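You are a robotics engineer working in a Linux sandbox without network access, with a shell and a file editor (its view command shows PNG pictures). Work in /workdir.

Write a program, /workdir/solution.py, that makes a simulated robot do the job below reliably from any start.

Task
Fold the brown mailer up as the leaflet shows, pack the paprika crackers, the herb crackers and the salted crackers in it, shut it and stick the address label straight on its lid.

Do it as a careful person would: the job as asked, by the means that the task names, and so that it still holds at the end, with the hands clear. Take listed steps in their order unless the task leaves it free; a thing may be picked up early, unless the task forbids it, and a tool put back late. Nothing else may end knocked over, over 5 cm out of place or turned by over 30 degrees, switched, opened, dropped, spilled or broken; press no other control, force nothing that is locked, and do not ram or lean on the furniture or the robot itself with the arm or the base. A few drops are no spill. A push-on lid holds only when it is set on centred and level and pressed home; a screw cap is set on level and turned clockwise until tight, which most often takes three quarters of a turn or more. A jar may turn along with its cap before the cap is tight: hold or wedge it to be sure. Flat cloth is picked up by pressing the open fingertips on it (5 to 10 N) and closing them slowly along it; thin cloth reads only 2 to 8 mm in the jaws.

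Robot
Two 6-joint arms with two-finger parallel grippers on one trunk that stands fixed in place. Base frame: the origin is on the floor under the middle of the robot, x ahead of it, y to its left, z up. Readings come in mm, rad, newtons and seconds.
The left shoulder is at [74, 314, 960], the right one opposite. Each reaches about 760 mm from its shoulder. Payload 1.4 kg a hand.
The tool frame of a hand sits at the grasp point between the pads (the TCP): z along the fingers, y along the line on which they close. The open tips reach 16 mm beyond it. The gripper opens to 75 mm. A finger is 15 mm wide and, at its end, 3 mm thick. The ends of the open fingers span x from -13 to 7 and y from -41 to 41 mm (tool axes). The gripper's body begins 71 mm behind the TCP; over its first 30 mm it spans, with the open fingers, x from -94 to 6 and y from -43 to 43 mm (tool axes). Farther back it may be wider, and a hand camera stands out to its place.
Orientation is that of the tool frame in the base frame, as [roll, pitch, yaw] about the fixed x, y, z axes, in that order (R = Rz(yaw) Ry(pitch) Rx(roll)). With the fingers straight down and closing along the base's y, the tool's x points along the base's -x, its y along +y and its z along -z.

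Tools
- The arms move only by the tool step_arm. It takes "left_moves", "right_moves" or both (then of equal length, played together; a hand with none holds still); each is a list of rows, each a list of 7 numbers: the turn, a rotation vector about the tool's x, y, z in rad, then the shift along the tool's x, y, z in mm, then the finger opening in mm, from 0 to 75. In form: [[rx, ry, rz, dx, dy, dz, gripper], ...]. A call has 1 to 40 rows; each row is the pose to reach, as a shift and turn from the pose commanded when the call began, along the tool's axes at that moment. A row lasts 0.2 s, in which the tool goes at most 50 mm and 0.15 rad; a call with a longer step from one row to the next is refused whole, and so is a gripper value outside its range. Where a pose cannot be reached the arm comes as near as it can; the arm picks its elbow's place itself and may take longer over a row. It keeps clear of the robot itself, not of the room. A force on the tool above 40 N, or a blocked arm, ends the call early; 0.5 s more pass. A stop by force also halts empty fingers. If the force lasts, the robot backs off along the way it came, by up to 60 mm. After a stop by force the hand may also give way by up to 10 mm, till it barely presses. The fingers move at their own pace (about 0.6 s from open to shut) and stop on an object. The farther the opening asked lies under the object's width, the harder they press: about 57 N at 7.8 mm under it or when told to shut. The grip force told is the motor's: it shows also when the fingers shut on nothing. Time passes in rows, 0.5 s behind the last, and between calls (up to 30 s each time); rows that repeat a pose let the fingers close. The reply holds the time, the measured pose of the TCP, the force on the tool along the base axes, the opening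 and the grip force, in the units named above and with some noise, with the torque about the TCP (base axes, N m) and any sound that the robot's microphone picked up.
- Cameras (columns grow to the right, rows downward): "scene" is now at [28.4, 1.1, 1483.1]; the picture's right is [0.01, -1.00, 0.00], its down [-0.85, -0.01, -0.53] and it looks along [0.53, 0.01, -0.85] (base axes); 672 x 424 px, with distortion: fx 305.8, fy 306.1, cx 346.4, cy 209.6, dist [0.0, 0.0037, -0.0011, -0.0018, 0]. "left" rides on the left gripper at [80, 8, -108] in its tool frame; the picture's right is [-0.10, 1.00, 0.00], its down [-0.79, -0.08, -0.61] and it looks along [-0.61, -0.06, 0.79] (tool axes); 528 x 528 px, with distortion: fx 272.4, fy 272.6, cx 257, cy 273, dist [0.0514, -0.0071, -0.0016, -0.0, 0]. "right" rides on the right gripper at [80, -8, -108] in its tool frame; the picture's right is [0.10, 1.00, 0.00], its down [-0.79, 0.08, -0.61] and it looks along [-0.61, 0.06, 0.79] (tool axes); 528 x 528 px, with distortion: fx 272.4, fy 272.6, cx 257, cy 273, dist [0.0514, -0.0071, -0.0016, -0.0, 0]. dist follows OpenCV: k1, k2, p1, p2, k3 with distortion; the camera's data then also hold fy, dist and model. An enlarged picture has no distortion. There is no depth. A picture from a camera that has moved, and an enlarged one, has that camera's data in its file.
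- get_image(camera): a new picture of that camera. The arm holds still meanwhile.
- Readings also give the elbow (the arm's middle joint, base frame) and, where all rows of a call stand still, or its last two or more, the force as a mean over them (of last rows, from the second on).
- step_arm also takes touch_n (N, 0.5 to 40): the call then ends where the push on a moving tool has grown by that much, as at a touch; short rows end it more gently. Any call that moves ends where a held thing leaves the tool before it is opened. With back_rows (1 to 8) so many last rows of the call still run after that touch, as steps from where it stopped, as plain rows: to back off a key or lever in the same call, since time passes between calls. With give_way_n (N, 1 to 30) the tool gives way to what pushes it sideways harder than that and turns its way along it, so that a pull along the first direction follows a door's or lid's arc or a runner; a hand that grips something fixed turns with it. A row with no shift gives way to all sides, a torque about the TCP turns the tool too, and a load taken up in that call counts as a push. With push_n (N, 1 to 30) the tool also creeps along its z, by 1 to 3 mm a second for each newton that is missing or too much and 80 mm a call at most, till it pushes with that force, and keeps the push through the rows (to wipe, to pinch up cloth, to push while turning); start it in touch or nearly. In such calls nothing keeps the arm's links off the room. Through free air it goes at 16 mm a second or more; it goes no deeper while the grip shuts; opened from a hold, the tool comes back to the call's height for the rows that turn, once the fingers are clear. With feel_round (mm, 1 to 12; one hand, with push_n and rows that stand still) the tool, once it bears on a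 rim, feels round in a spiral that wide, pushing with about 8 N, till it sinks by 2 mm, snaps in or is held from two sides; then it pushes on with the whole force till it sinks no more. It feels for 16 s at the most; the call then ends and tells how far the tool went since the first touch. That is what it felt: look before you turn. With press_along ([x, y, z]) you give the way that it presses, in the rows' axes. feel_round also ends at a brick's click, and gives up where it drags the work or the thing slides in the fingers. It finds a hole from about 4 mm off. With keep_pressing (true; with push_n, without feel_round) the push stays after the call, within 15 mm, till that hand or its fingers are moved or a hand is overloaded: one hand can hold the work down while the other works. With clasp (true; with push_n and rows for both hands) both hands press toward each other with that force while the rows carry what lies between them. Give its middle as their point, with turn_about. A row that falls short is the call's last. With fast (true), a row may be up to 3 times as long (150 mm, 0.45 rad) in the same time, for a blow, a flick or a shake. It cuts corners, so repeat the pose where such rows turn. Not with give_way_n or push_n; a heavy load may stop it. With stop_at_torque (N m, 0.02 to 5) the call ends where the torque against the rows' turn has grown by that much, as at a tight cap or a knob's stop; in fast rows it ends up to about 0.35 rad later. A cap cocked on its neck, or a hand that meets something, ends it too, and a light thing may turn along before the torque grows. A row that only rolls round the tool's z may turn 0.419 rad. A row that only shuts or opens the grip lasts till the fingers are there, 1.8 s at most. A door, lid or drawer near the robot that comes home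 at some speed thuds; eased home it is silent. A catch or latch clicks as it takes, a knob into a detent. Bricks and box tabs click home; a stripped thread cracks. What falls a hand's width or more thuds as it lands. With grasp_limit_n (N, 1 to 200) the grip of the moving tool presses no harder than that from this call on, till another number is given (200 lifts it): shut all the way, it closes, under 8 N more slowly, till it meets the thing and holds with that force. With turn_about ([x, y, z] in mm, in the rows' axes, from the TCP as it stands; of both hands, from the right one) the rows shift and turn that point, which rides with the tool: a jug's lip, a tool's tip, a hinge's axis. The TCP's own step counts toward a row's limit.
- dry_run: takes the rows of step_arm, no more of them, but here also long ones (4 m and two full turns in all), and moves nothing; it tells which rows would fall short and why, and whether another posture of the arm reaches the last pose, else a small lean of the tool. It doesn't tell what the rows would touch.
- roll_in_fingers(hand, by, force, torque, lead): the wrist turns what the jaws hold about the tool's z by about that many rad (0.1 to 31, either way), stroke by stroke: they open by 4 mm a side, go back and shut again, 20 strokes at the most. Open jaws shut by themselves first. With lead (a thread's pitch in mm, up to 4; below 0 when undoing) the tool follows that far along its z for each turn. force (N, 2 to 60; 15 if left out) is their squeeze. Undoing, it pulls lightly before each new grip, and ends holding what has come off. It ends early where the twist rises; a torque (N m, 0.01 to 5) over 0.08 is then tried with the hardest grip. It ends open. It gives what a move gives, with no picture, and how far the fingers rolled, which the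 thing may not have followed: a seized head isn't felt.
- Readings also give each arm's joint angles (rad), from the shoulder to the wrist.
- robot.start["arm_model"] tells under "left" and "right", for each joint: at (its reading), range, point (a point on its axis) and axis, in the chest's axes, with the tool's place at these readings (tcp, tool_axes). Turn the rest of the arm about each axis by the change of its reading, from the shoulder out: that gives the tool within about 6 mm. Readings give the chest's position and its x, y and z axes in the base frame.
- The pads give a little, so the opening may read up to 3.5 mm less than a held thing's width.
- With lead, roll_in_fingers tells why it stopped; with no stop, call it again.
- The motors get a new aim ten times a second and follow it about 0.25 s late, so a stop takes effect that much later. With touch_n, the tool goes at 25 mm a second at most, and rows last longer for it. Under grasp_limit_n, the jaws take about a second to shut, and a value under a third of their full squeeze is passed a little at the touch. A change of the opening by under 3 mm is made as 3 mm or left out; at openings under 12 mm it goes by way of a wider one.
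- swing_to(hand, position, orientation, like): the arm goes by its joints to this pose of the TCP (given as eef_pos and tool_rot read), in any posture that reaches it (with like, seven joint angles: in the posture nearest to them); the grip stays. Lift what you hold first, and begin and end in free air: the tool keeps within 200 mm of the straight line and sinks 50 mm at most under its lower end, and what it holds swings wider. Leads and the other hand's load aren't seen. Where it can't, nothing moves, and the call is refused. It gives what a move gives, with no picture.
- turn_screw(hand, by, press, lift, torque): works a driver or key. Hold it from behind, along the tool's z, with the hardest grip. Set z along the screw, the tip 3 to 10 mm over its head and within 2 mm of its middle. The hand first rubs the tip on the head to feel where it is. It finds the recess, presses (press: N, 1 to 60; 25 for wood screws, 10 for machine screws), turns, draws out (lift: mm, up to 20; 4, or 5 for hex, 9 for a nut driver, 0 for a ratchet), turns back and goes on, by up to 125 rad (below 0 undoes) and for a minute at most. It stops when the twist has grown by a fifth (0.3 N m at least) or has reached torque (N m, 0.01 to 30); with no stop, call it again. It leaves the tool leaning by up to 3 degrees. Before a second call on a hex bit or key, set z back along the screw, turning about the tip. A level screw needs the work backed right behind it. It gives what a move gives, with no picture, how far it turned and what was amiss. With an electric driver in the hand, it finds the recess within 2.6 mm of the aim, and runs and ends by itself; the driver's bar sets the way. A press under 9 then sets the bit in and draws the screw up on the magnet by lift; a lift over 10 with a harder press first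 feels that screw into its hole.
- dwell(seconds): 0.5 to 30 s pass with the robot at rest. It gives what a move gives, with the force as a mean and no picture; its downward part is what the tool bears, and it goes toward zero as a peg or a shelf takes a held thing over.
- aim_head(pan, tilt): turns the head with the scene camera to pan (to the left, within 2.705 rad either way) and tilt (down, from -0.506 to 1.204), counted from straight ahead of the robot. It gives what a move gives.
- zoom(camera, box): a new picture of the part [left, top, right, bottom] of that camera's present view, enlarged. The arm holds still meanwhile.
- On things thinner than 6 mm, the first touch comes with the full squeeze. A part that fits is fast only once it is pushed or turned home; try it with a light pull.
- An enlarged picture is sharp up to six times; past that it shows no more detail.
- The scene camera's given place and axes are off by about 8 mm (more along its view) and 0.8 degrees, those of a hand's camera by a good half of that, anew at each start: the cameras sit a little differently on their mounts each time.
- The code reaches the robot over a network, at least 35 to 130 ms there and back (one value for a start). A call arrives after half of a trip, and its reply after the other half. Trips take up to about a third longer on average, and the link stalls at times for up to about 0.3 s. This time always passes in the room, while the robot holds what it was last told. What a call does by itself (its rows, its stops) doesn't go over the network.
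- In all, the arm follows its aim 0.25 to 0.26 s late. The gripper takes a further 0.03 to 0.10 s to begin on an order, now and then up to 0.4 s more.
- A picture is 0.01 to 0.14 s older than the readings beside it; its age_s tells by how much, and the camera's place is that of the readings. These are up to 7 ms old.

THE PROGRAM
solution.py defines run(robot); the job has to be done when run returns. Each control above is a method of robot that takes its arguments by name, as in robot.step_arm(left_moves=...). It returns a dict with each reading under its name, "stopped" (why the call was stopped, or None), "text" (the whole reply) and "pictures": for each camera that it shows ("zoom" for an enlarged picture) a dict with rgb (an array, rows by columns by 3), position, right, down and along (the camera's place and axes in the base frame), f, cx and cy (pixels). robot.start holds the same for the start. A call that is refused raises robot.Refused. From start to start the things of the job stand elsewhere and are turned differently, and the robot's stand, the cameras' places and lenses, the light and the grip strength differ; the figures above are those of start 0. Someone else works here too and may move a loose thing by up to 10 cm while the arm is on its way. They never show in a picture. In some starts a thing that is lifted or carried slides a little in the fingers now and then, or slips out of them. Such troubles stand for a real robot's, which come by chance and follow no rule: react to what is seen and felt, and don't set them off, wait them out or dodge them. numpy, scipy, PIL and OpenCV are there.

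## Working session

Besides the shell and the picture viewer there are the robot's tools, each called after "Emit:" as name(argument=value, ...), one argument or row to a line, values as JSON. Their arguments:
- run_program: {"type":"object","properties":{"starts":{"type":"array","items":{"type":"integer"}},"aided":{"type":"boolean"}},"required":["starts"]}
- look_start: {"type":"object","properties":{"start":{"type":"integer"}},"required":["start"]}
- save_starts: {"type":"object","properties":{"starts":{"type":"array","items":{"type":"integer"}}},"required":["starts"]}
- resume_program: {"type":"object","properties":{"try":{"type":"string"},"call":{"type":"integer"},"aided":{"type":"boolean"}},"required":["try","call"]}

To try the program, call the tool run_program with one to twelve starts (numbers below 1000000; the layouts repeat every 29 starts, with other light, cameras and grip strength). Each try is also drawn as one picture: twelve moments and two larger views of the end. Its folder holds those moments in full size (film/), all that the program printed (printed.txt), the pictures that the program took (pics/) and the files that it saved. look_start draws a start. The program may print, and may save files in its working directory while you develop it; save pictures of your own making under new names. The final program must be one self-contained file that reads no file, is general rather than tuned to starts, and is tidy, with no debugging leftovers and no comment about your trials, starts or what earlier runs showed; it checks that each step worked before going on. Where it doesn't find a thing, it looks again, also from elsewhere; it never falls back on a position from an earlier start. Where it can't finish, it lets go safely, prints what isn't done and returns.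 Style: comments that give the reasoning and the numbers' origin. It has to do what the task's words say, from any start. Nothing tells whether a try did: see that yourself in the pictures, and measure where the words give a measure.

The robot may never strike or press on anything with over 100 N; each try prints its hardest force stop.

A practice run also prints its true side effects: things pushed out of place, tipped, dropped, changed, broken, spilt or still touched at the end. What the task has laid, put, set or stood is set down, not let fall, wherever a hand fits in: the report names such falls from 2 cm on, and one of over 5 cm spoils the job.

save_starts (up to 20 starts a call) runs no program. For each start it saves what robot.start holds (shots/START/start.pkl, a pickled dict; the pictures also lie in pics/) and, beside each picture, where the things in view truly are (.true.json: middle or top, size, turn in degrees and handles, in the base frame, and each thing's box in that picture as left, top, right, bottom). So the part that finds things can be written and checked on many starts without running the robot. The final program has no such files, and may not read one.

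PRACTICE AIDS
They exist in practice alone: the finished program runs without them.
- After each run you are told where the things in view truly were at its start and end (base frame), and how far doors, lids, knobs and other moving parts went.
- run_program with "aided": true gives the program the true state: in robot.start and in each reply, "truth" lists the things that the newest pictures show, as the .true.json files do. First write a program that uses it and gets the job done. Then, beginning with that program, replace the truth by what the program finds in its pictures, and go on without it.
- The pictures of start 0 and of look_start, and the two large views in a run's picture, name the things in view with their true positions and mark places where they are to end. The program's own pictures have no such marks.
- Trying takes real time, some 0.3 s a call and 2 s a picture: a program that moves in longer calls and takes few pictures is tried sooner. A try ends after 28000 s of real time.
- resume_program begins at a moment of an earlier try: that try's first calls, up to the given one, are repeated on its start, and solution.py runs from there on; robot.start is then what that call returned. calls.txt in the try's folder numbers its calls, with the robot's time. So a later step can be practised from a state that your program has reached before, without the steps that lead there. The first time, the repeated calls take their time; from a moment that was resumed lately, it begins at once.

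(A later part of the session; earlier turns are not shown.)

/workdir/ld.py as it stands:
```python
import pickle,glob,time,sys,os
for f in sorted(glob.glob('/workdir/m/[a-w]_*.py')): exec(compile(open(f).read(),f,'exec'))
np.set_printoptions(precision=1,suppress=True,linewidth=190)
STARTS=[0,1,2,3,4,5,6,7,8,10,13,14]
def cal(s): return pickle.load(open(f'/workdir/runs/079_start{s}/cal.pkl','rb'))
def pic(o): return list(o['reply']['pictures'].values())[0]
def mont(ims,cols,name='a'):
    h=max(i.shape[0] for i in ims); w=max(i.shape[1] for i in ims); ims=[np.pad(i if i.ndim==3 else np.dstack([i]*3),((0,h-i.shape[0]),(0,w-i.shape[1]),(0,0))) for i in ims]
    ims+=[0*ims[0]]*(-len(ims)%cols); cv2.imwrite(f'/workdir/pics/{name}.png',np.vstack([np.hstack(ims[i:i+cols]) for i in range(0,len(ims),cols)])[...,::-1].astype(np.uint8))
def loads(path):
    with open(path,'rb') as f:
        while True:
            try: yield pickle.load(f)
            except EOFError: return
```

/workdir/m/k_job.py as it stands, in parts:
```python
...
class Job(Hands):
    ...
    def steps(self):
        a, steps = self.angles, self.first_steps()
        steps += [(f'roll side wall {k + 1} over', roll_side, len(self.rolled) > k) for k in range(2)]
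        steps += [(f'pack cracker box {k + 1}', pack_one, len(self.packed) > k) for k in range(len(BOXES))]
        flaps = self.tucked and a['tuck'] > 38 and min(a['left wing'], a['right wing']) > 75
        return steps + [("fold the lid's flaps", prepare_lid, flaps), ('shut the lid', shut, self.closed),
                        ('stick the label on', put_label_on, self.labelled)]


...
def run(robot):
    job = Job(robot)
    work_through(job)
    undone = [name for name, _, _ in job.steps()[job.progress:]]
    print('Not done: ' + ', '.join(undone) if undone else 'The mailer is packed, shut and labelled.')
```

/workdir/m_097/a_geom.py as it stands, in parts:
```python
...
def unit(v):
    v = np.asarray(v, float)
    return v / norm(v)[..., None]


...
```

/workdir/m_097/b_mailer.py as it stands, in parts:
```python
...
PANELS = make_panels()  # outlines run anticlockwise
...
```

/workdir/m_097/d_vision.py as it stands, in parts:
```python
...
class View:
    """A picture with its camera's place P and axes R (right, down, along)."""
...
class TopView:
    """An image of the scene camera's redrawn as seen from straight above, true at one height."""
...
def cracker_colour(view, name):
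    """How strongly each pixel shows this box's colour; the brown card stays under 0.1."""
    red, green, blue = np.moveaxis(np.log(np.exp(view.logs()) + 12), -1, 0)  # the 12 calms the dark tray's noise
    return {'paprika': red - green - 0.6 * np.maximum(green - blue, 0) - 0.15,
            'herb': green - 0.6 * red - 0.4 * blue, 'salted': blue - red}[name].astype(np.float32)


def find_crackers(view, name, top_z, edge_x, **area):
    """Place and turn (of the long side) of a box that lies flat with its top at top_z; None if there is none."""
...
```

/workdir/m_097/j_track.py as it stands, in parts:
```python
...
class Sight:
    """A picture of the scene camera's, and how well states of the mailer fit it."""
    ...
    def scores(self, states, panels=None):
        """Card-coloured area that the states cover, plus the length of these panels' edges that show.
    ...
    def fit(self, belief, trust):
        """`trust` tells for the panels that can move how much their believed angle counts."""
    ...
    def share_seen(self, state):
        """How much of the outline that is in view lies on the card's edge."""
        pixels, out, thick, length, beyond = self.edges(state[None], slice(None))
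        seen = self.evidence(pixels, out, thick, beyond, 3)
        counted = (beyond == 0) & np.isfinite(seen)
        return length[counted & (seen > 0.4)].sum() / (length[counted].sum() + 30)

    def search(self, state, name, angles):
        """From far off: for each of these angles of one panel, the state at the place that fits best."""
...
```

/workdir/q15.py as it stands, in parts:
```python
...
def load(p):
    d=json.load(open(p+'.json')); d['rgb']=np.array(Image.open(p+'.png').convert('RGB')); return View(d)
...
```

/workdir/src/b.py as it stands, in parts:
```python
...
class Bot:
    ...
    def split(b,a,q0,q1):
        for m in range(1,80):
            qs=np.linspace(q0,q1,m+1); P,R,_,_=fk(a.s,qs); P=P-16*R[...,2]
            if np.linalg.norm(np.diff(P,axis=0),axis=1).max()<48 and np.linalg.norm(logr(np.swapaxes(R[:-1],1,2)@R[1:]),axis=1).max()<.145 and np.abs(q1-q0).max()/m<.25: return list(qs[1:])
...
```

View /workdir/pics/a.png

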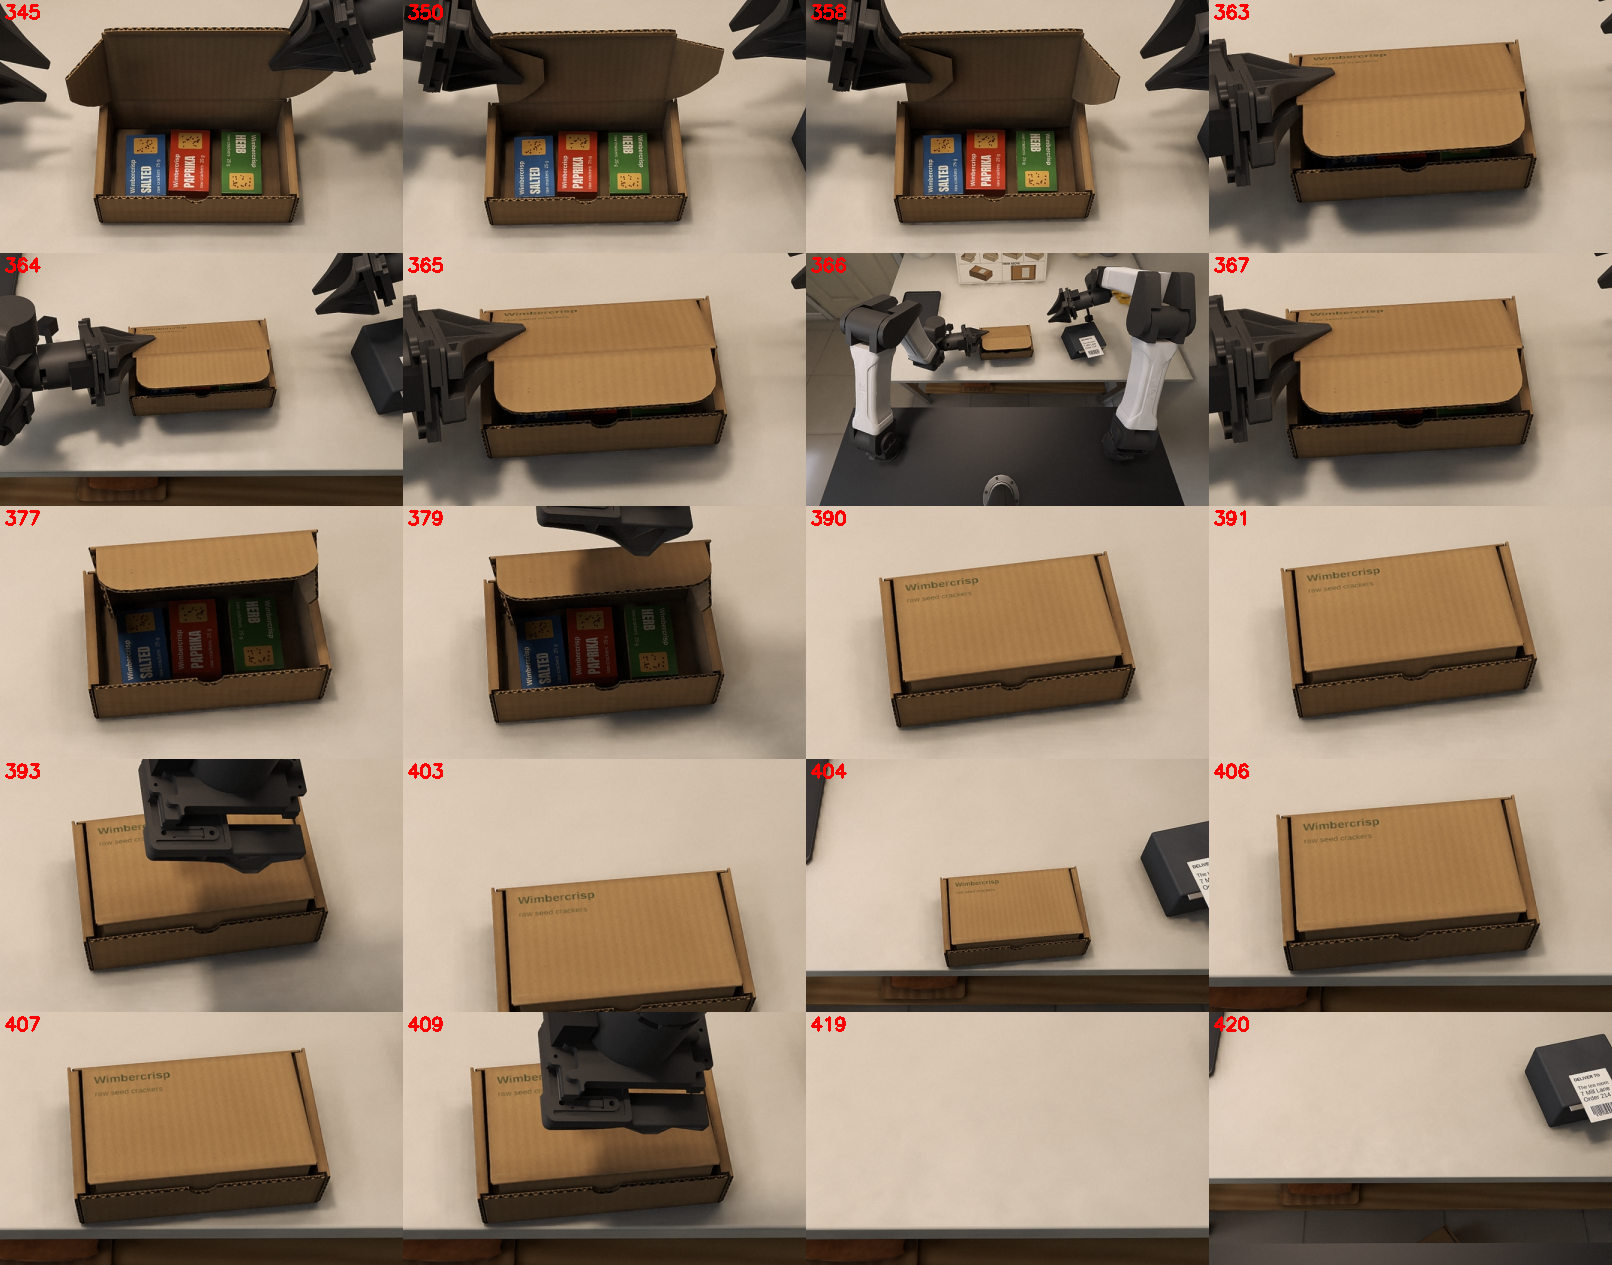

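```bash
cd /workdir; cat q15.py; python3 - <<'E'
import cv2,numpy as np
d='runs/097_start128/pics/%03d_zoom.png'
a=[cv2.imread(d%n) for n in (350,377,390,407)]
cv2.imwrite('pics/a.png',np.vstack([np.hstack(a[:2]),np.hstack(a[2:])]))
E
```

```text
from ld import *
import json
from PIL import Image
def load(p):
    d=json.load(open(p+'.json')); d['rgb']=np.array(Image.open(p+'.png').convert('RGB')); return View(d)
if __name__=='__main__':
    ims=[]
    for n in ('004','063'):
        v=load(f'runs/092_start27/pics/{n}_scene'); print(v.P, find_table_edge(v,740))
        top = TopView(v, v.logs(0.5).min(-1), 740, (350, 0), (200, 450), 1.0)
        rise = np.nanpercentile(top.image[6:] - top.image[:-6], 30, axis=1)
        print([(int(top.x[i+3,0]),round(float(rise[i]),3)) for i in range(1,len(rise)-1) if rise[i]>0.01 and rise[i]>=rise[i-1] and rise[i]>rise[i+1]])
        ims+=[v.rgb,TopView(v,v.rgb.astype(np.float32),740,(350,0),(200,336),1.0).image[::-1,::-1]]
    mont([np.nan_to_num(i) for i in ims],2)
```

View /workdir/pics/a.png

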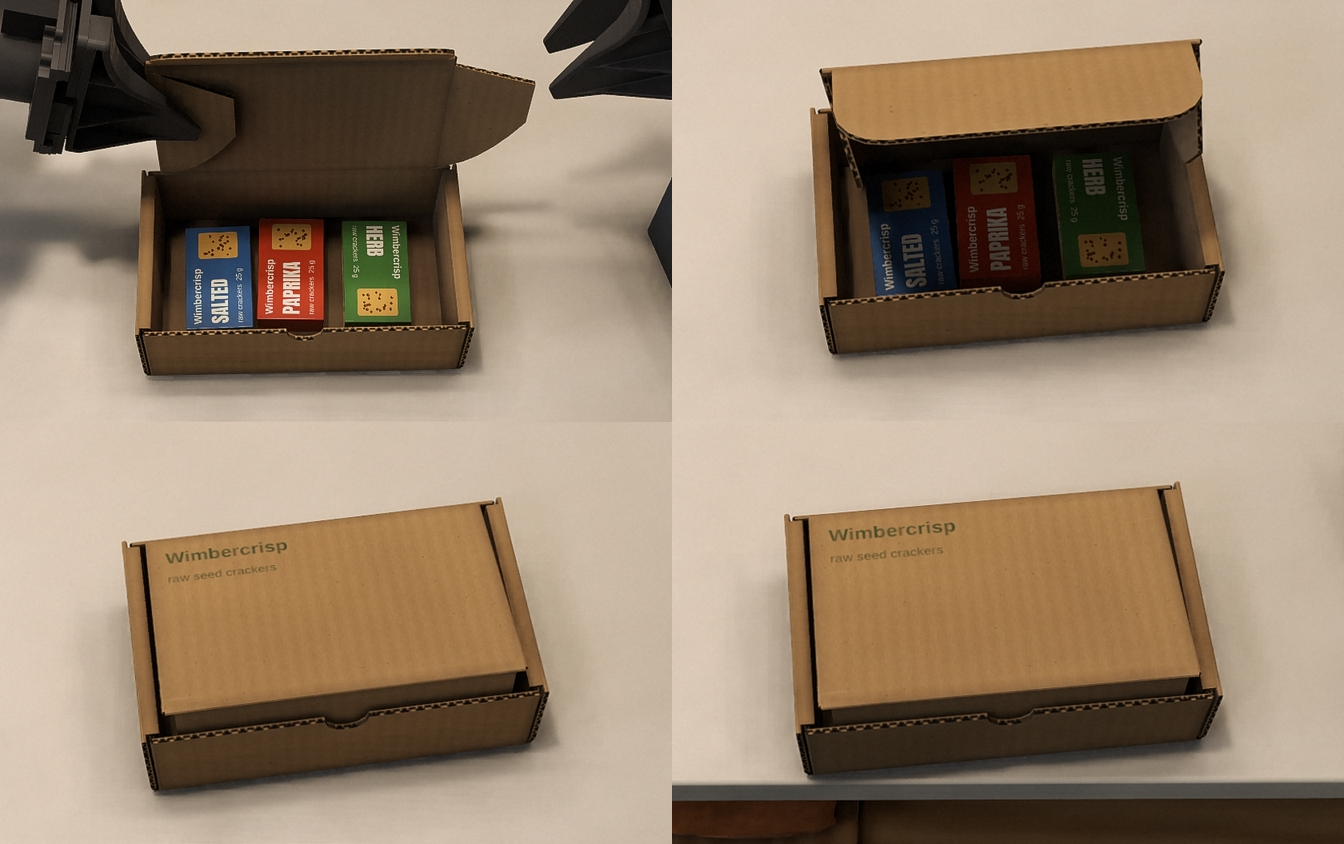

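```bash
cd /workdir; for f in $(grep -l "===== fold the lid" runs/08[5-9]*/log.txt runs/09*/log.txt); do echo $f $(awk '/===== pack cracker box 3/{p=1} /===== fold the lid/{exit} p&&/set_in/' $f | tail -2 | cut -d' ' -f5- | cut -c1-150 | tr '\n' '|'); done | tail -22; python3 -c "print(open('runs/097_start149/printed.txt').read())"; ls runs/097_start149/pics | grep png | tail -75 | tr '\n' ' '
```

```text
runs/085_start41/log.txt L(9,48,12) e(-2,2,0) F(2,1,1) w41.4 off(-1,-1,0) tilt 0 salte(4,50,16|0,7) |L(-31,39,107) e(0,-1,1) F(2,-1,-1) w47.1 off(0,-3,0) tilt 0 papri(5,-6,12|1,0) salte(4,47,12|0,0) |
runs/087_start58/log.txt L(9,48,12) e(0,4,-1) F(-1,1,1) w41.2 salte(8,52,16|1,8) |L(-31,39,107) e(-1,1,-2) F(1,0,-2) w47.2 papri(9,-7,11|2,0) salte(8,46,11|1,0) |
runs/087_start59/log.txt L(9,48,12) e(1,-3,13) F(-3,2,8) w41.3 off(0,1,0) tilt 0 salte(2,44,32|0,7) |L(-31,39,107) e(0,1,-1) F(1,-1,0) w47.4 off(7,-5,1) tilt 0 papri(5,5,12|-2,0) herb(3,-46,12|-1,0) salte(3,47,12|-2,0) |
runs/087_start60/log.txt L(9,48,12) e(-2,2,-2) F(0,1,0) w41.2 salte(5,51,15|1,7) |L(-31,39,107) e(1,0,1) F(2,0,-1) w47.3 papri(5,-8,12|1,0) salte(5,45,12|1,0) |
runs/087_start64/log.txt L(9,48,12) e(12,-4,13) F(-3,0,8) w41.2 off(10,-3,0) tilt 0 papri(2,4,12|-1,0) herb(4,-47,12|-2,0) salte(7,45,30|-1,7) |L(-31,39,107) e(1,1,2) F(1,-1,0) w47.3 salte(7,49,12|-1,0) |
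runs/087_start65/log.txt L(9,48,12) e(2,-3,13) F(-2,1,8) w41.2 papri(3,5,11|-1,0) |L(-31,39,107) e(0,1,-1) F(1,-2,0) w47.3 off(7,-8,0) tilt 0 papri(3,4,11|-1,0) herb(3,-46,11|0,0) salte(4,50,11|0,0) |
runs/087_start67/log.txt L(9,48,12) e(-3,1,-3) F(0,0,1) w41.3 salte(1,48,15|-1,7) |L(-31,39,107) e(0,0,0) F(2,-1,0) w47.6 papri(5,-7,12|1,0) salte(3,45,12|-1,0) |
runs/087_start68/log.txt L(9,48,12) e(6,-3,12) F(-3,0,7) w41.1 off(7,-2,0) tilt 0 papri(-2,4,12|0,0) herb(4,-49,12|0,0) salte(3,45,31|1,6) |L(-31,39,107) e(-1,-1,-1) F(1,-1,-1) w47.3 off(12,-5,-1) tilt 0 papri(-6,3,12|1,0) herb(4,-50,12|-1,0) salte(3,49,12|0,0) |
runs/087_start69/log.txt L(9,48,12) e(-2,5,-2) F(-1,1,2) w41.2 off(0,-2,0) tilt 0 salte(2,55,16|1,8) |L(-31,39,107) e(0,1,-2) F(0,-1,-1) w47.3 papri(2,-6,12|2,0) herb(1,-48,12|2,0) salte(1,46,12|1,0) |
runs/087_start72/log.txt L(9,48,12) e(-1,3,0) F(1,0,2) w41.3 off(-1,-2,0) tilt 0 papri(6,51,18|1,7) |L(-31,39,107) e(0,-1,1) F(1,0,0) w47.2 papri(6,47,12|1,0) herb(3,-6,12|0,0) |
runs/089_start15/log.txt L(9,48,12) e(-2,4,-3) F(-1,0,3) w41.4 off(0,-2,0) tilt 0 salte(3,53,15|0,7) |L(-31,39,107) e(-1,1,-1) F(2,0,0) w47.4 papri(6,-6,12|1,0) herb(2,-49,12|0,0) salte(4,47,12|1,0) |
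runs/089_start16/log.txt L(9,48,12) e(6,-4,12) F(-3,1,8) w41.2 off(10,-5,-1) tilt 0 papri(3,3,12|-1,0) herb(5,-48,12|1,0) salte(0,46,31|1,6) |L(-31,39,107) e(0,1,0) F(1,-1,0) w47.3 off(13,-8,-1) tilt 0 papri(3,3,12|-1,0) herb(4,-48,12|1,0) salte(-1,50,12|1,0) |
runs/089_start17/log.txt L(9,48,12) e(0,1,0) F(1,0,0) w41.2 salte(5,50,17|0,7) |L(-31,39,107) e(0,1,-2) F(2,0,-1) w47.1 off(0,-4,-1) tilt 0 papri(2,-6,12|0,0) herb(0,-49,12|-1,0) salte(4,46,12|2,0) |
runs/089_start18/log.txt L(9,48,12) e(4,-4,14) F(-3,2,11) w41.2 off(5,-5,1) tilt 0 papri(6,5,11|-1,0) herb(6,-46,11|0,0) salte(6,46,29|-1,6) |L(-31,39,107) e(-3,2,-2) F(-1,1,0) w47.2 off(7,-8,1) tilt 0 papri(5,5,11|0,0) herb(5,-46,11|0,0) salte(4,51,11|0,0) |
runs/089_start19/log.txt L(9,48,12) e(0,3,2) F(-1,1,3) w41.3 papri(4,51,14|0,7) herb(8,3,11|-3,0) |L(-31,39,107) e(-1,0,-2) F(1,-1,-1) w47.3 papri(5,48,11|1,0) herb(10,-4,11|-1,0) salte(2,-46,11|-1,0) |
runs/089_start20/log.txt L(9,48,12) e(-1,1,0) F(-1,0,1) w41.2 salte(2,49,16|0,8) |L(-31,39,107) e(0,0,0) F(1,-1,-1) w47.2 papri(0,-6,12|-2,0) herb(0,-50,12|0,0) salte(2,47,12|1,0) |
runs/089_start21/log.txt L(9,48,12) e(-2,2,-2) F(0,1,3) w41.3 papri(4,50,15|1,7) |L(-31,39,107) e(-2,2,-1) F(0,0,-1) w47.5 papri(5,45,12|0,0) salte(2,-8,12|-1,0) |
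runs/089_start22/log.txt L(9,48,12) e(-2,2,0) F(1,1,1) w41.4 off(0,-2,0) tilt 0 papri(5,51,18|1,7) |L(-31,39,107) e(0,-1,-1) F(0,-1,-1) w47.3 papri(6,49,12|1,0) herb(4,-5,12|1,0) |
runs/089_start23/log.txt L(9,48,12) e(3,-3,12) F(-3,0,6) w41.3 off(4,-2,0) tilt 0 papri(2,4,11|-2,0) herb(2,-48,11|1,0) salte(1,46,29|0,6) |L(-31,39,107) e(0,0,-1) F(1,-1,0) w47.4 off(8,-6,0) tilt 0 papri(3,4,11|-2,0) herb(2,-48,11|0,0) salte(0,50,11|0,0) |
runs/089_start24/log.txt L(9,48,12) e(-1,4,-2) F(0,0,4) w41.2 salte(4,52,15|0,7) |L(-31,39,107) e(0,-1,-1) F(2,-1,0) w47.2 off(1,-4,-1) tilt 0 papri(4,-5,12|0,0) salte(5,49,12|1,0) |
runs/089_start25/log.txt L(9,48,12) e(0,5,0) F(0,1,2) w41.2 off(0,-1,0) tilt 0 salte(4,53,18|1,7) |L(-31,39,107) e(-1,0,-1) F(1,-1,0) w47.3 papri(4,-6,12|1,0) salte(5,47,12|0,0) |
runs/089_start26/log.txt L(9,48,12) e(0,3,-3) F(-1,1,2) w41.4 off(-1,-1,1) tilt 0 salte(6,51,15|0,8) |L(-31,39,107) e(1,1,0) F(0,-1,0) w47.2 papri(2,-9,12|1,0) salte(7,44,12|0,0) |
fold the right ears in: the arm was stopped: stopped in row 7 (right hand): the force on the tool passed its limit at 40 N (the readings are from after the stop); the commanded pose is now the measured one
pack cracker box 3: the remaining crackers are not to be seen
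pack cracker box 3: the remaining crackers are not to be seen
pack cracker box 3: the remaining crackers are not to be seen
pack cracker box 3: the remaining crackers are not to be seen
Not done: pack cracker box 3, fold the lid's flaps, shut the lid, stick the label on

309_scene.png 310_zoom.png 311_zoom.png 312_zoom.png 313_zoom.png 314_zoom.png 316_left.png 321_zoom.png 326_zoom.png 327_zoom.png 328_zoom.png 329_scene.png 330_zoom.png 331_zoom.png 332_zoom.png 333_zoom.png 334_zoom.png 335_zoom.png 336_zoom.png 337_zoom.png 338_zoom.png 339_zoom.png 341_left.png 346_zoom.png 351_zoom.png 352_zoom.png 353_zoom.png 354_zoom.png 355_scene.png 356_zoom.png 357_zoom.png 358_zoom.png 359_zoom.png 360_zoom.png 361_zoom.png 362_zoom.png 363_zoom.png 364_zoom.png 367_zoom.png 368_zoom.png 369_scene.png 370_zoom.png 371_zoom.png 372_zoom.png 373_zoom.png 374_zoom.png 375_zoom.png 376_zoom.png 377_zoom.png 378_zoom.png 381_zoom.png 382_zoom.png 383_scene.png 384_zoom.png 385_zoom.png 386_zoom.png 387_zoom.png 388_zoom.png 389_zoom.png 390_zoom.png 391_zoom.png 392_zoom.png 395_zoom.png 396_zoom.png 397_scene.png 398_zoom.png 399_zoom.png 400_zoom.png 401_zoom.png 402_zoom.png 403_zoom.png 404_zoom.png 405_zoom.png 406_zoom.png 409_zoom.png 
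```

View /workdir/runs/097_start149/film.png

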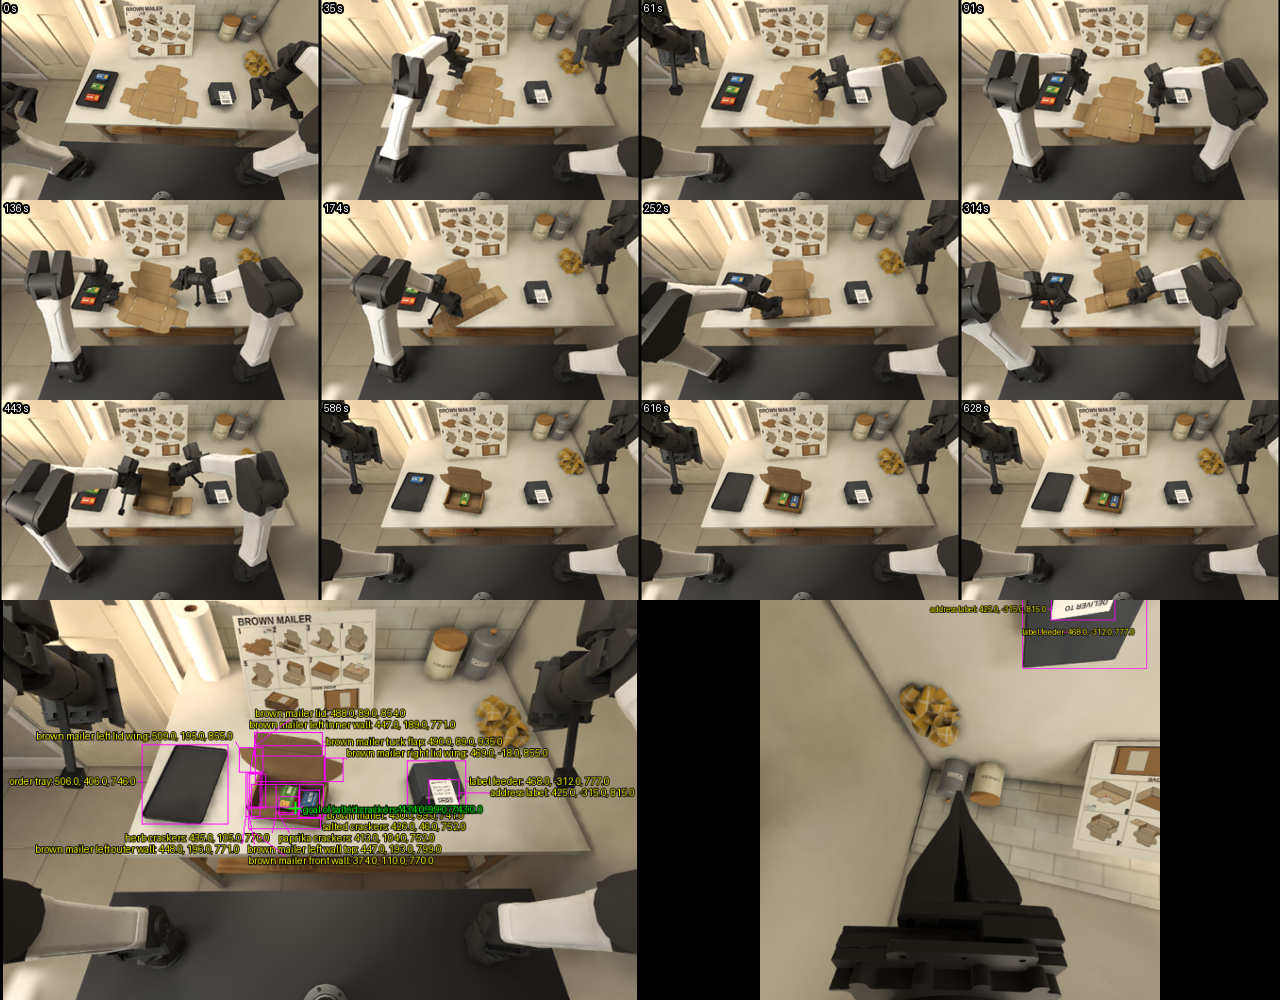

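```bash
cd /workdir; python3 - <<'E'
import cv2,numpy as np
d='runs/097_start149/pics/'
a=[cv2.resize(cv2.imread(d+n+'.png'),(448,282) if 'zoom' in n else (282,282),interpolation=cv2.INTER_AREA) for n in ('310_zoom','316_left','321_zoom','326_zoom','327_zoom','328_zoom','346_zoom','351_zoom','352_zoom')]
a=[np.pad(i,((0,0),(0,448-i.shape[1]),(0,0))) for i in a]
cv2.imwrite('pics/a.png',np.vstack([np.hstack(a[k:k+3]) for k in (0,3,6)]))
E
grep -h "BOX.*True" runs/089*/log.txt | cut -d' ' -f3- | awk '{print}' | sed 's/  */ /g' | shuf -n 14 --random-source=solution.py;  for f in runs/089_start1[5-8]/log.txt runs/089_start23/log.txt; do echo $f; awk '/===== pack cracker box 1/{p=1} /===== pack cracker box 3/{exit} p&&/set_in/' $f | grep -v STAYS| cut -d' ' -f5- | cut -c1-130 | grep -v "10[0-9]) e.*w41\|,2[0-9]) e" ; done
```

```text
herb True [ -1.2 -48.8 2.8 -4.1] err [ 5.1 6. -2. ]
herb True [ 0.6 5.4 2.8 -2.3] err [10.9 -1. -2. ]
paprika True [ 1.2 4.3 2.8 -1.2] err [3.5 0.1 0. ]
paprika True [-0. 1.3 2.8 -0.1] err [3.5 5. 1. ]
herb True [ 4.4 -48.3 2.8 0.7] err [-6.6 3.7 0. ]
herb True [ -0.3 -47.7 2.8 -2.2] err [ 3.2 0.1 -1. ]
herb True [ 2.8 -48.8 2.8 -2.8] err [-12.2 0.5 -2. ]
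herb True [ -1.1 -48.9 2.8 2. ] err [-9.6 0.9 2. ]
salted True [1.5 1.7 2.8 1.8] err [-12.6 -0.7 2. ]
herb True [ 5.6 3.2 2.8 -1.8] err [0.4 5.1 0. ]
paprika True [ 3.2 4.9 2.8 -1.3] err [-6.3 4.5 0. ]
paprika True [ 4.7 46.4 2.8 0.2] err [-12.4 -1.1 0. ]
paprika True [4.2 4. 2.8 0.5] err [-7.7 -3.9 0. ]
herb True [ 1.1 -46.9 2.8 -0.8] err [5.6 4.3 0. ]
runs/089_start15/log.txt
L(9,0,10) e(-3,1,-4) F(-1,0,4) w41.4 papri(3,0,12|-1,0)  
L(-31,0,105) e(0,0,0) F(1,-1,-1) w47.4   
L(9,-48,12) e(-3,2,-5) F(-2,0,2) w41.4 herb(2,-47,15|-1,7)  
L(-31,-48,107) e(-1,2,0) F(0,-1,0) w47.4 off(-1,1,0) tilt 0 papri(4,3,12|-2,0) herb(2,-49,12|-1,0)  
runs/089_start16/log.txt
L(9,0,10) e(-3,2,-2) F(0,1,2) w41.2 papri(3,1,11|0,0)  
L(-31,0,105) e(0,2,1) F(1,-1,0) w47.3   
L(9,-48,12) e(-2,2,-2) F(0,-1,2) w41.5 herb(4,-47,13|1,7)  
L(-31,-48,107) e(0,0,1) F(1,0,-1) w47.3 off(-1,2,0) tilt 0 papri(4,4,11|-2,0) herb(6,-48,11|1,0)  
runs/089_start17/log.txt
L(9,0,10) e(-3,1,-1) F(-2,0,4) w41.4 papri(0,1,12|0,0)  
L(-31,0,105) e(-1,0,0) F(0,0,-1) w47.5   
L(9,-48,12) e(-4,0,-3) F(0,-1,2) w41.8 herb(0,-49,15|-2,7)  
L(-31,-48,107) e(-2,0,-1) F(1,0,-1) w46.7 off(-1,1,-1) tilt 0 herb(0,-50,12|-1,0)  
runs/089_start18/log.txt
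L(9,0,10) e(-2,4,-1) F(-2,1,5) w41.2 papri(5,3,11|0,1)  
L(-31,0,105) e(-5,3,-4) F(0,0,-1) w47.2   
L(9,-48,12) e(-2,2,-1) F(0,1,2) w41.2 herb(6,-46,13|0,6)  
L(-31,-48,107) e(-2,3,-4) F(0,1,0) w47.2 herb(6,-46,11|0,0)  
runs/089_start23/log.txt
L(9,0,10) e(-3,1,-3) F(-1,1,1) w41.3 papri(1,1,11|0,1)  
L(-31,0,105) e(-1,0,0) F(1,-2,-1) w47.4   
L(9,-48,12) e(-3,1,-3) F(0,0,2) w41.3 herb(2,-46,14|1,7)  
L(-31,-48,107) e(-1,-1,-1) F(1,-1,0) w47.4 papri(2,5,11|-2,0) herb(3,-47,11|1,0)  
```

View /workdir/pics/a.png

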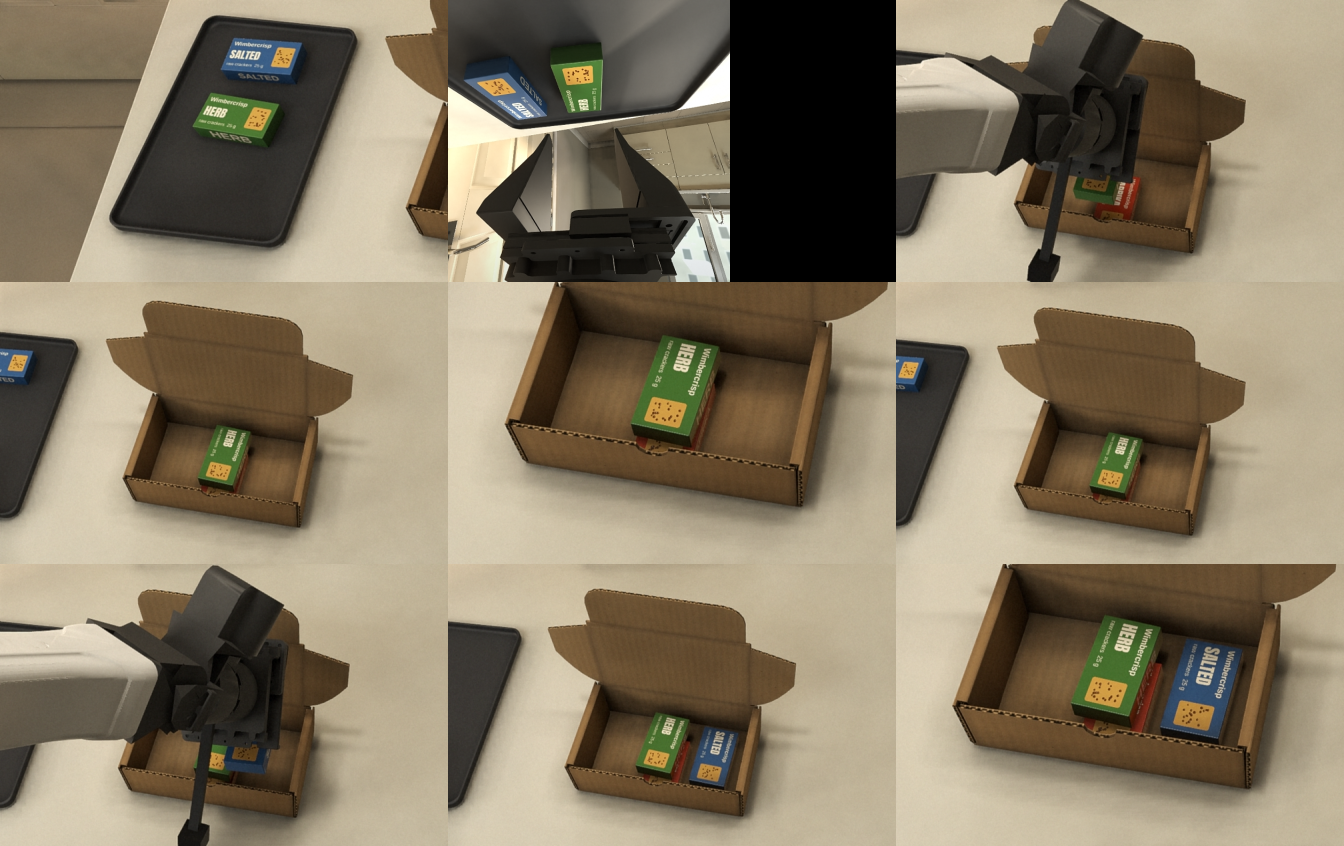

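```bash
cd /workdir; ls runs/097_start149/pics | grep png | awk -F_ '$1>280 && $1<312' | tr '\n' ' '; python3 - <<'E'
import cv2,numpy as np,glob
d='runs/097_start149/pics/'
fs=[f for f in sorted(glob.glob(d+'*.png')) if 288<int(f[len(d):][:3])<309][-9:]; print(fs)
a=[cv2.resize(cv2.imread(n),(448,282) if 'left' not in n else (282,282),interpolation=cv2.INTER_AREA) for n in fs]
a=[np.pad(i,((0,0),(0,448-i.shape[1]),(0,0))) for i in a]; a+=[0*a[0]]*(9-len(a))
cv2.imwrite('pics/a.png',np.vstack([np.hstack(a[k:k+3]) for k in (0,3,6)]))
E
sed -n 255,285p runs/097_start149/calls.txt | tr '\n' ';'
```

```text
290_zoom.png 291_scene.png 292_zoom.png 293_zoom.png 294_zoom.png 296_left.png 301_zoom.png 306_zoom.png 307_zoom.png 308_zoom.png 309_scene.png 310_zoom.png 311_zoom.png ['runs/097_start149/pics/291_scene.png', 'runs/097_start149/pics/292_zoom.png', 'runs/097_start149/pics/293_zoom.png', 'runs/097_start149/pics/294_zoom.png', 'runs/097_start149/pics/296_left.png', 'runs/097_start149/pics/301_zoom.png', 'runs/097_start149/pics/306_zoom.png', 'runs/097_start149/pics/307_zoom.png', 'runs/097_start149/pics/308_zoom.png']
255 542.1 s step_arm;256 544.5 s step_arm;257 545.6 s step_arm;258 551.0 s step_arm;259 551.0 s zoom;260 552.8 s step_arm;261 554.2 s step_arm;262 557.2 s step_arm;263 559.6 s step_arm;264 559.7 s zoom;265 560.2 s zoom;266 560.3 s zoom;267 560.9 s get_image;268 561.2 s zoom;269 561.4 s zoom;270 561.5 s zoom;271 561.7 s zoom;272 561.9 s zoom;273 564.5 s step_arm;274 564.5 s get_image;275 566.2 s step_arm;276 568.6 s step_arm;277 570.0 s step_arm;278 575.8 s step_arm;279 575.9 s zoom;280 577.7 s step_arm;281 579.0 s step_arm;282 582.1 s step_arm;283 584.5 s step_arm;284 584.6 s zoom;285 585.1 s zoom;
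```

View /workdir/pics/a.png

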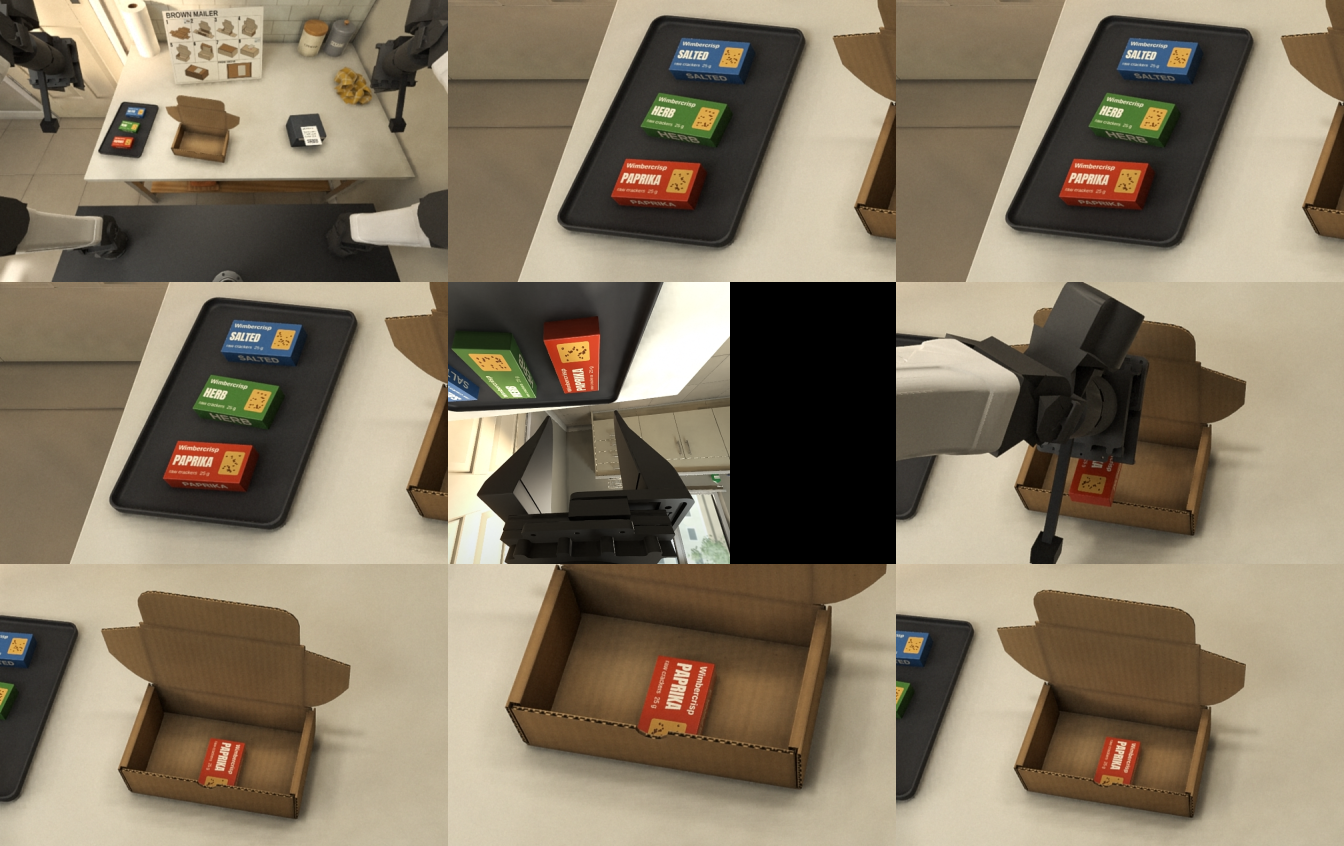

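```bash
cd /workdir; cat > q23.py <<'E'
from q15 import *
ims=[]
for n,name,t in (('296','paprika',(432,415)),('316','herb',(506,406)),('341','salted',(580,396))):
    v=load(f'runs/097_start149/pics/{n}_left')
    p=find_crackers(v,name,762,285,middle=t,half=(80,80)); print(name,p,t,v.P)
    top=TopView(v,cracker_colour(v,name),762,t,(80,80),1.0); rgb=TopView(v,v.rgb.astype(np.float32),762,t,(80,80),1.0)
    ims+=[cv2.resize(np.nan_to_num(x).astype(np.float32),None,fx=2,fy=2) for x in (rgb.image,np.dstack([(top.image>0.25)*255.]*3))]
mont(ims,6)
import pickle
def loads(path):
    with open(path,'rb') as f:
        while True:
            try: yield pickle.load(f)
            except EOFError: return
for f in sorted(glob.glob('runs/089_start*/data.pkl')):
    last={}; o=[]
    for r in loads(f):
        if r['kind']=='box':
            v=View.__new__(View); v.__dict__.update(r['view']); last[r['name']]=(v,r)
        if r['kind']=='hand' and r['hand']=='left':
            v=View.__new__(View); v.__dict__.update(r['view']); tz=r['state']['table_z']; tray=r['state']['things']['tray'][0]
            best=None
            for name,(sv,sr) in last.items():
                s=find_crackers(sv,name,tz+22,200,middle=tray[:2],half=(170,170))
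                if s is None: continue
                h=find_crackers(v,name,tz+22,200,middle=s,half=(80,80))
                if h is None: continue
                a=unit(v.R[:2,2]); off=abs(np.cross(np.r_[a,0],np.r_[s[:2]-v.P[:2],0])[2])
                if best is None or off<best[0]: best=off,'%s(%d,%d,%d)'%(name[0],*np.round([(h-s)[:2]@a,(h-s)[:2]@[-a[1],a[0]],(h[2]-s[2]+90)%180-90]))
            o.append(best and best[1])
    print(f[5:16],*o)
E
python3 q23.py
```

```text
paprika [443.3 429.6  87. ] (432, 415) [418.9 286.7 856.8]
herb [520.2 423.8  80. ] (506, 406) [478.8 275.6 858.7]
salted [593.8 416.   86. ] (580, 396) [565.  262.9 857.4]
089_start15 p(1,0,1) h(1,0,0) s(1,-1,0)
089_start16 p(0,0,-1) h(-1,0,-1) s(-6,-54,-1) s(-5,-55,-1)
089_start17 p(23,4,0) p(30,5,-1) h(-1,-1,2) s(-1,-2,1)
089_start18 p(-1,-1,0) h(-2,-1,0) s(-2,2,1)
089_start19 h(-4,0,-1) s(-1,0,0) p(0,0,0)
089_start20 p(3,-1,0) h(2,0,-1) s(3,-1,0)
089_start21 s(0,0,-1) h(0,0,1) p(1,0,0)
089_start22 h(-1,-2,-1) s(-1,-2,0) p(-1,-1,0)
089_start23 p(0,0,0) h(-1,0,-1) s(0,0,-1)
089_start24 p(-2,-1,0) h(-1,-1,1) s(-2,0,0)
089_start25 p(-1,-1,0) h(-3,-1,0) s(0,-3,-1)
089_start26 p(-1,-1,0) h(-1,-1,0) s(-2,-2,0)
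```

View /workdir/pics/a.png

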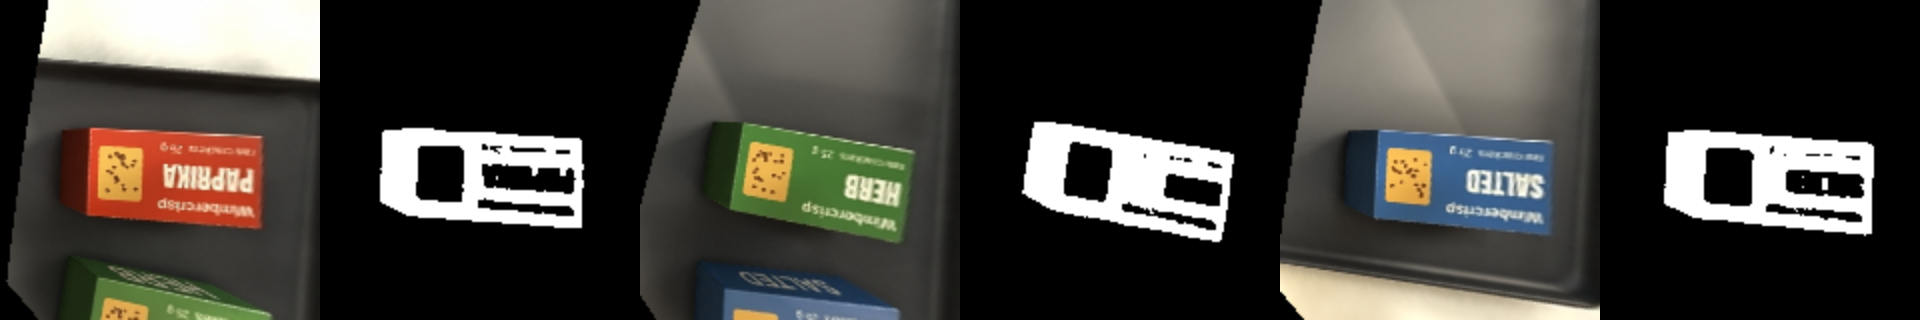

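```bash
cd /workdir; cat > q24.py <<'E'
from q15 import *
import pickle,types
def loads(path):
    with open(path,'rb') as f:
        while True:
            try: yield pickle.load(f)
            except EOFError: return
def test(v,place,tz,edge,tag):
    H=types.SimpleNamespace(table_z=tz,arms={},edge_x=edge); s=Sight(v,H)
    a=dict.fromkeys(PANELS,90.); a.update({'base':0,'front':89,'back':91,'left wing':103}); o=[]
    for lid,tuck in ((90,89),(80,82),(52,53)):
        a.update(lid=lid,tuck=tuck); b=np.r_[place,list(a.values())]
        st=s.fit(b,{'lid':12 if lid!=80 else 60,'tuck':12 if lid==52 else 60,'left wing':60,'right wing':60}); d=dict(zip(PANELS,st[3:]))
        o.append('lid %d tuck %d sc %d sh %.2f'%(d['lid'],d['tuck'],s.scores(st[None])[0],s.share_seen(st)))
    print(tag,' | '.join(o),flush=True)
for n,pl in ((390,(410,-10,7)),(391,(410,-10,7)),(406,(355,-10,4)),(407,(355,-10,4))):
    v=load(f'runs/097_start128/pics/{n}_zoom')
    H=types.SimpleNamespace(table_z=740,arms={},edge_x=285); s=Sight(v,H); a=dict.fromkeys(PANELS,90.); a.update(base=0)
    st=s.search(np.r_[pl,list(a.values())],'lid',[85])[0]; test(v,st[:3],740,285,n)
import subprocess
fs=subprocess.run("grep -l 'LOOK.*shut' runs/*/log.txt",shell=True,capture_output=True,text=True).stdout.split(); k=0
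for f in fs[::-1]:
    L=[l for l in open(f) if 'LOOK' in l and 'shut' in l]
    if len(L)<2 and k>3: continue
    k+=1
    try:
      for r in loads(f.replace('log.txt','data.pkl')):
        if r['kind']=='look' and 'shut' in r['where']:
            v=View.__new__(View); v.__dict__.update(r['view']); t=r['true'][1]
            test(v,r['state']['place'],r['state']['table_z'],r['state']['edge_x'],'%s true %d %d:'%(f[5:17],t['lid'],t['tuck']))
    except Exception as e: print(f,e)
E
timeout 200 python3 q24.py
```

```text
390 lid 77 tuck 83 sc 4823 sh 0.97 | lid 79 tuck 82 sc 4612 sh 0.88 | lid 78 tuck 99 sc 4904 sh 0.96
391 lid 77 tuck 83 sc 4843 sh 0.97 | lid 79 tuck 82 sc 4645 sh 0.91 | lid 78 tuck 100 sc 4989 sh 0.96
406 lid 77 tuck 98 sc 4776 sh 0.96 | lid 80 tuck 85 sc 4506 sh 0.72 | lid 48 tuck 24 sc 4403 sh 0.89
407 lid 77 tuck 98 sc 4774 sh 0.95 | lid 80 tuck 85 sc 4534 sh 0.75 | lid 47 tuck 24 sc 4416 sh 0.88
089_start26/ true 91 88: lid 90 tuck 84 sc 5019 sh 0.90 | lid 91 tuck 90 sc 5056 sh 0.90 | lid 50 tuck 58 sc 4789 sh 0.86
089_start25/ true 91 88: lid 90 tuck 88 sc 5696 sh 0.97 | lid 77 tuck 82 sc 5493 sh 0.97 | lid 51 tuck 45 sc 5540 sh 0.97
089_start24/ true 91 88: lid 90 tuck 84 sc 5014 sh 0.95 | lid 91 tuck 84 sc 5012 sh 0.95 | lid 51 tuck 62 sc 4843 sh 0.95
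089_start23/ true 91 88: lid 88 tuck 84 sc 5673 sh 0.95 | lid 78 tuck 81 sc 5434 sh 0.97 | lid 51 tuck 74 sc 5501 sh 0.96
087_start64/ true 49 26: lid 54 tuck 89 sc 3775 sh 0.79 | lid 53 tuck 85 sc 3752 sh 0.79 | lid 30 tuck 53 sc 3760 sh 0.83
087_start64/ true 52 26: lid 91 tuck 21 sc 1399 sh 0.10 | lid 83 tuck 25 sc 1613 sh 0.13 | lid 92 tuck 5 sc 1723 sh 0.29
084_start4/l true 33 45: lid 19 tuck 69 sc 2083 sh 0.43 | lid 19 tuck 69 sc 2108 sh 0.44 | lid 20 tuck 66 sc 2025 sh 0.43
084_start4/l true 91 88: lid 91 tuck 88 sc 3525 sh 0.97 | lid 88 tuck 84 sc 3486 sh 0.97 | lid 92 tuck 93 sc 3530 sh 0.97
```

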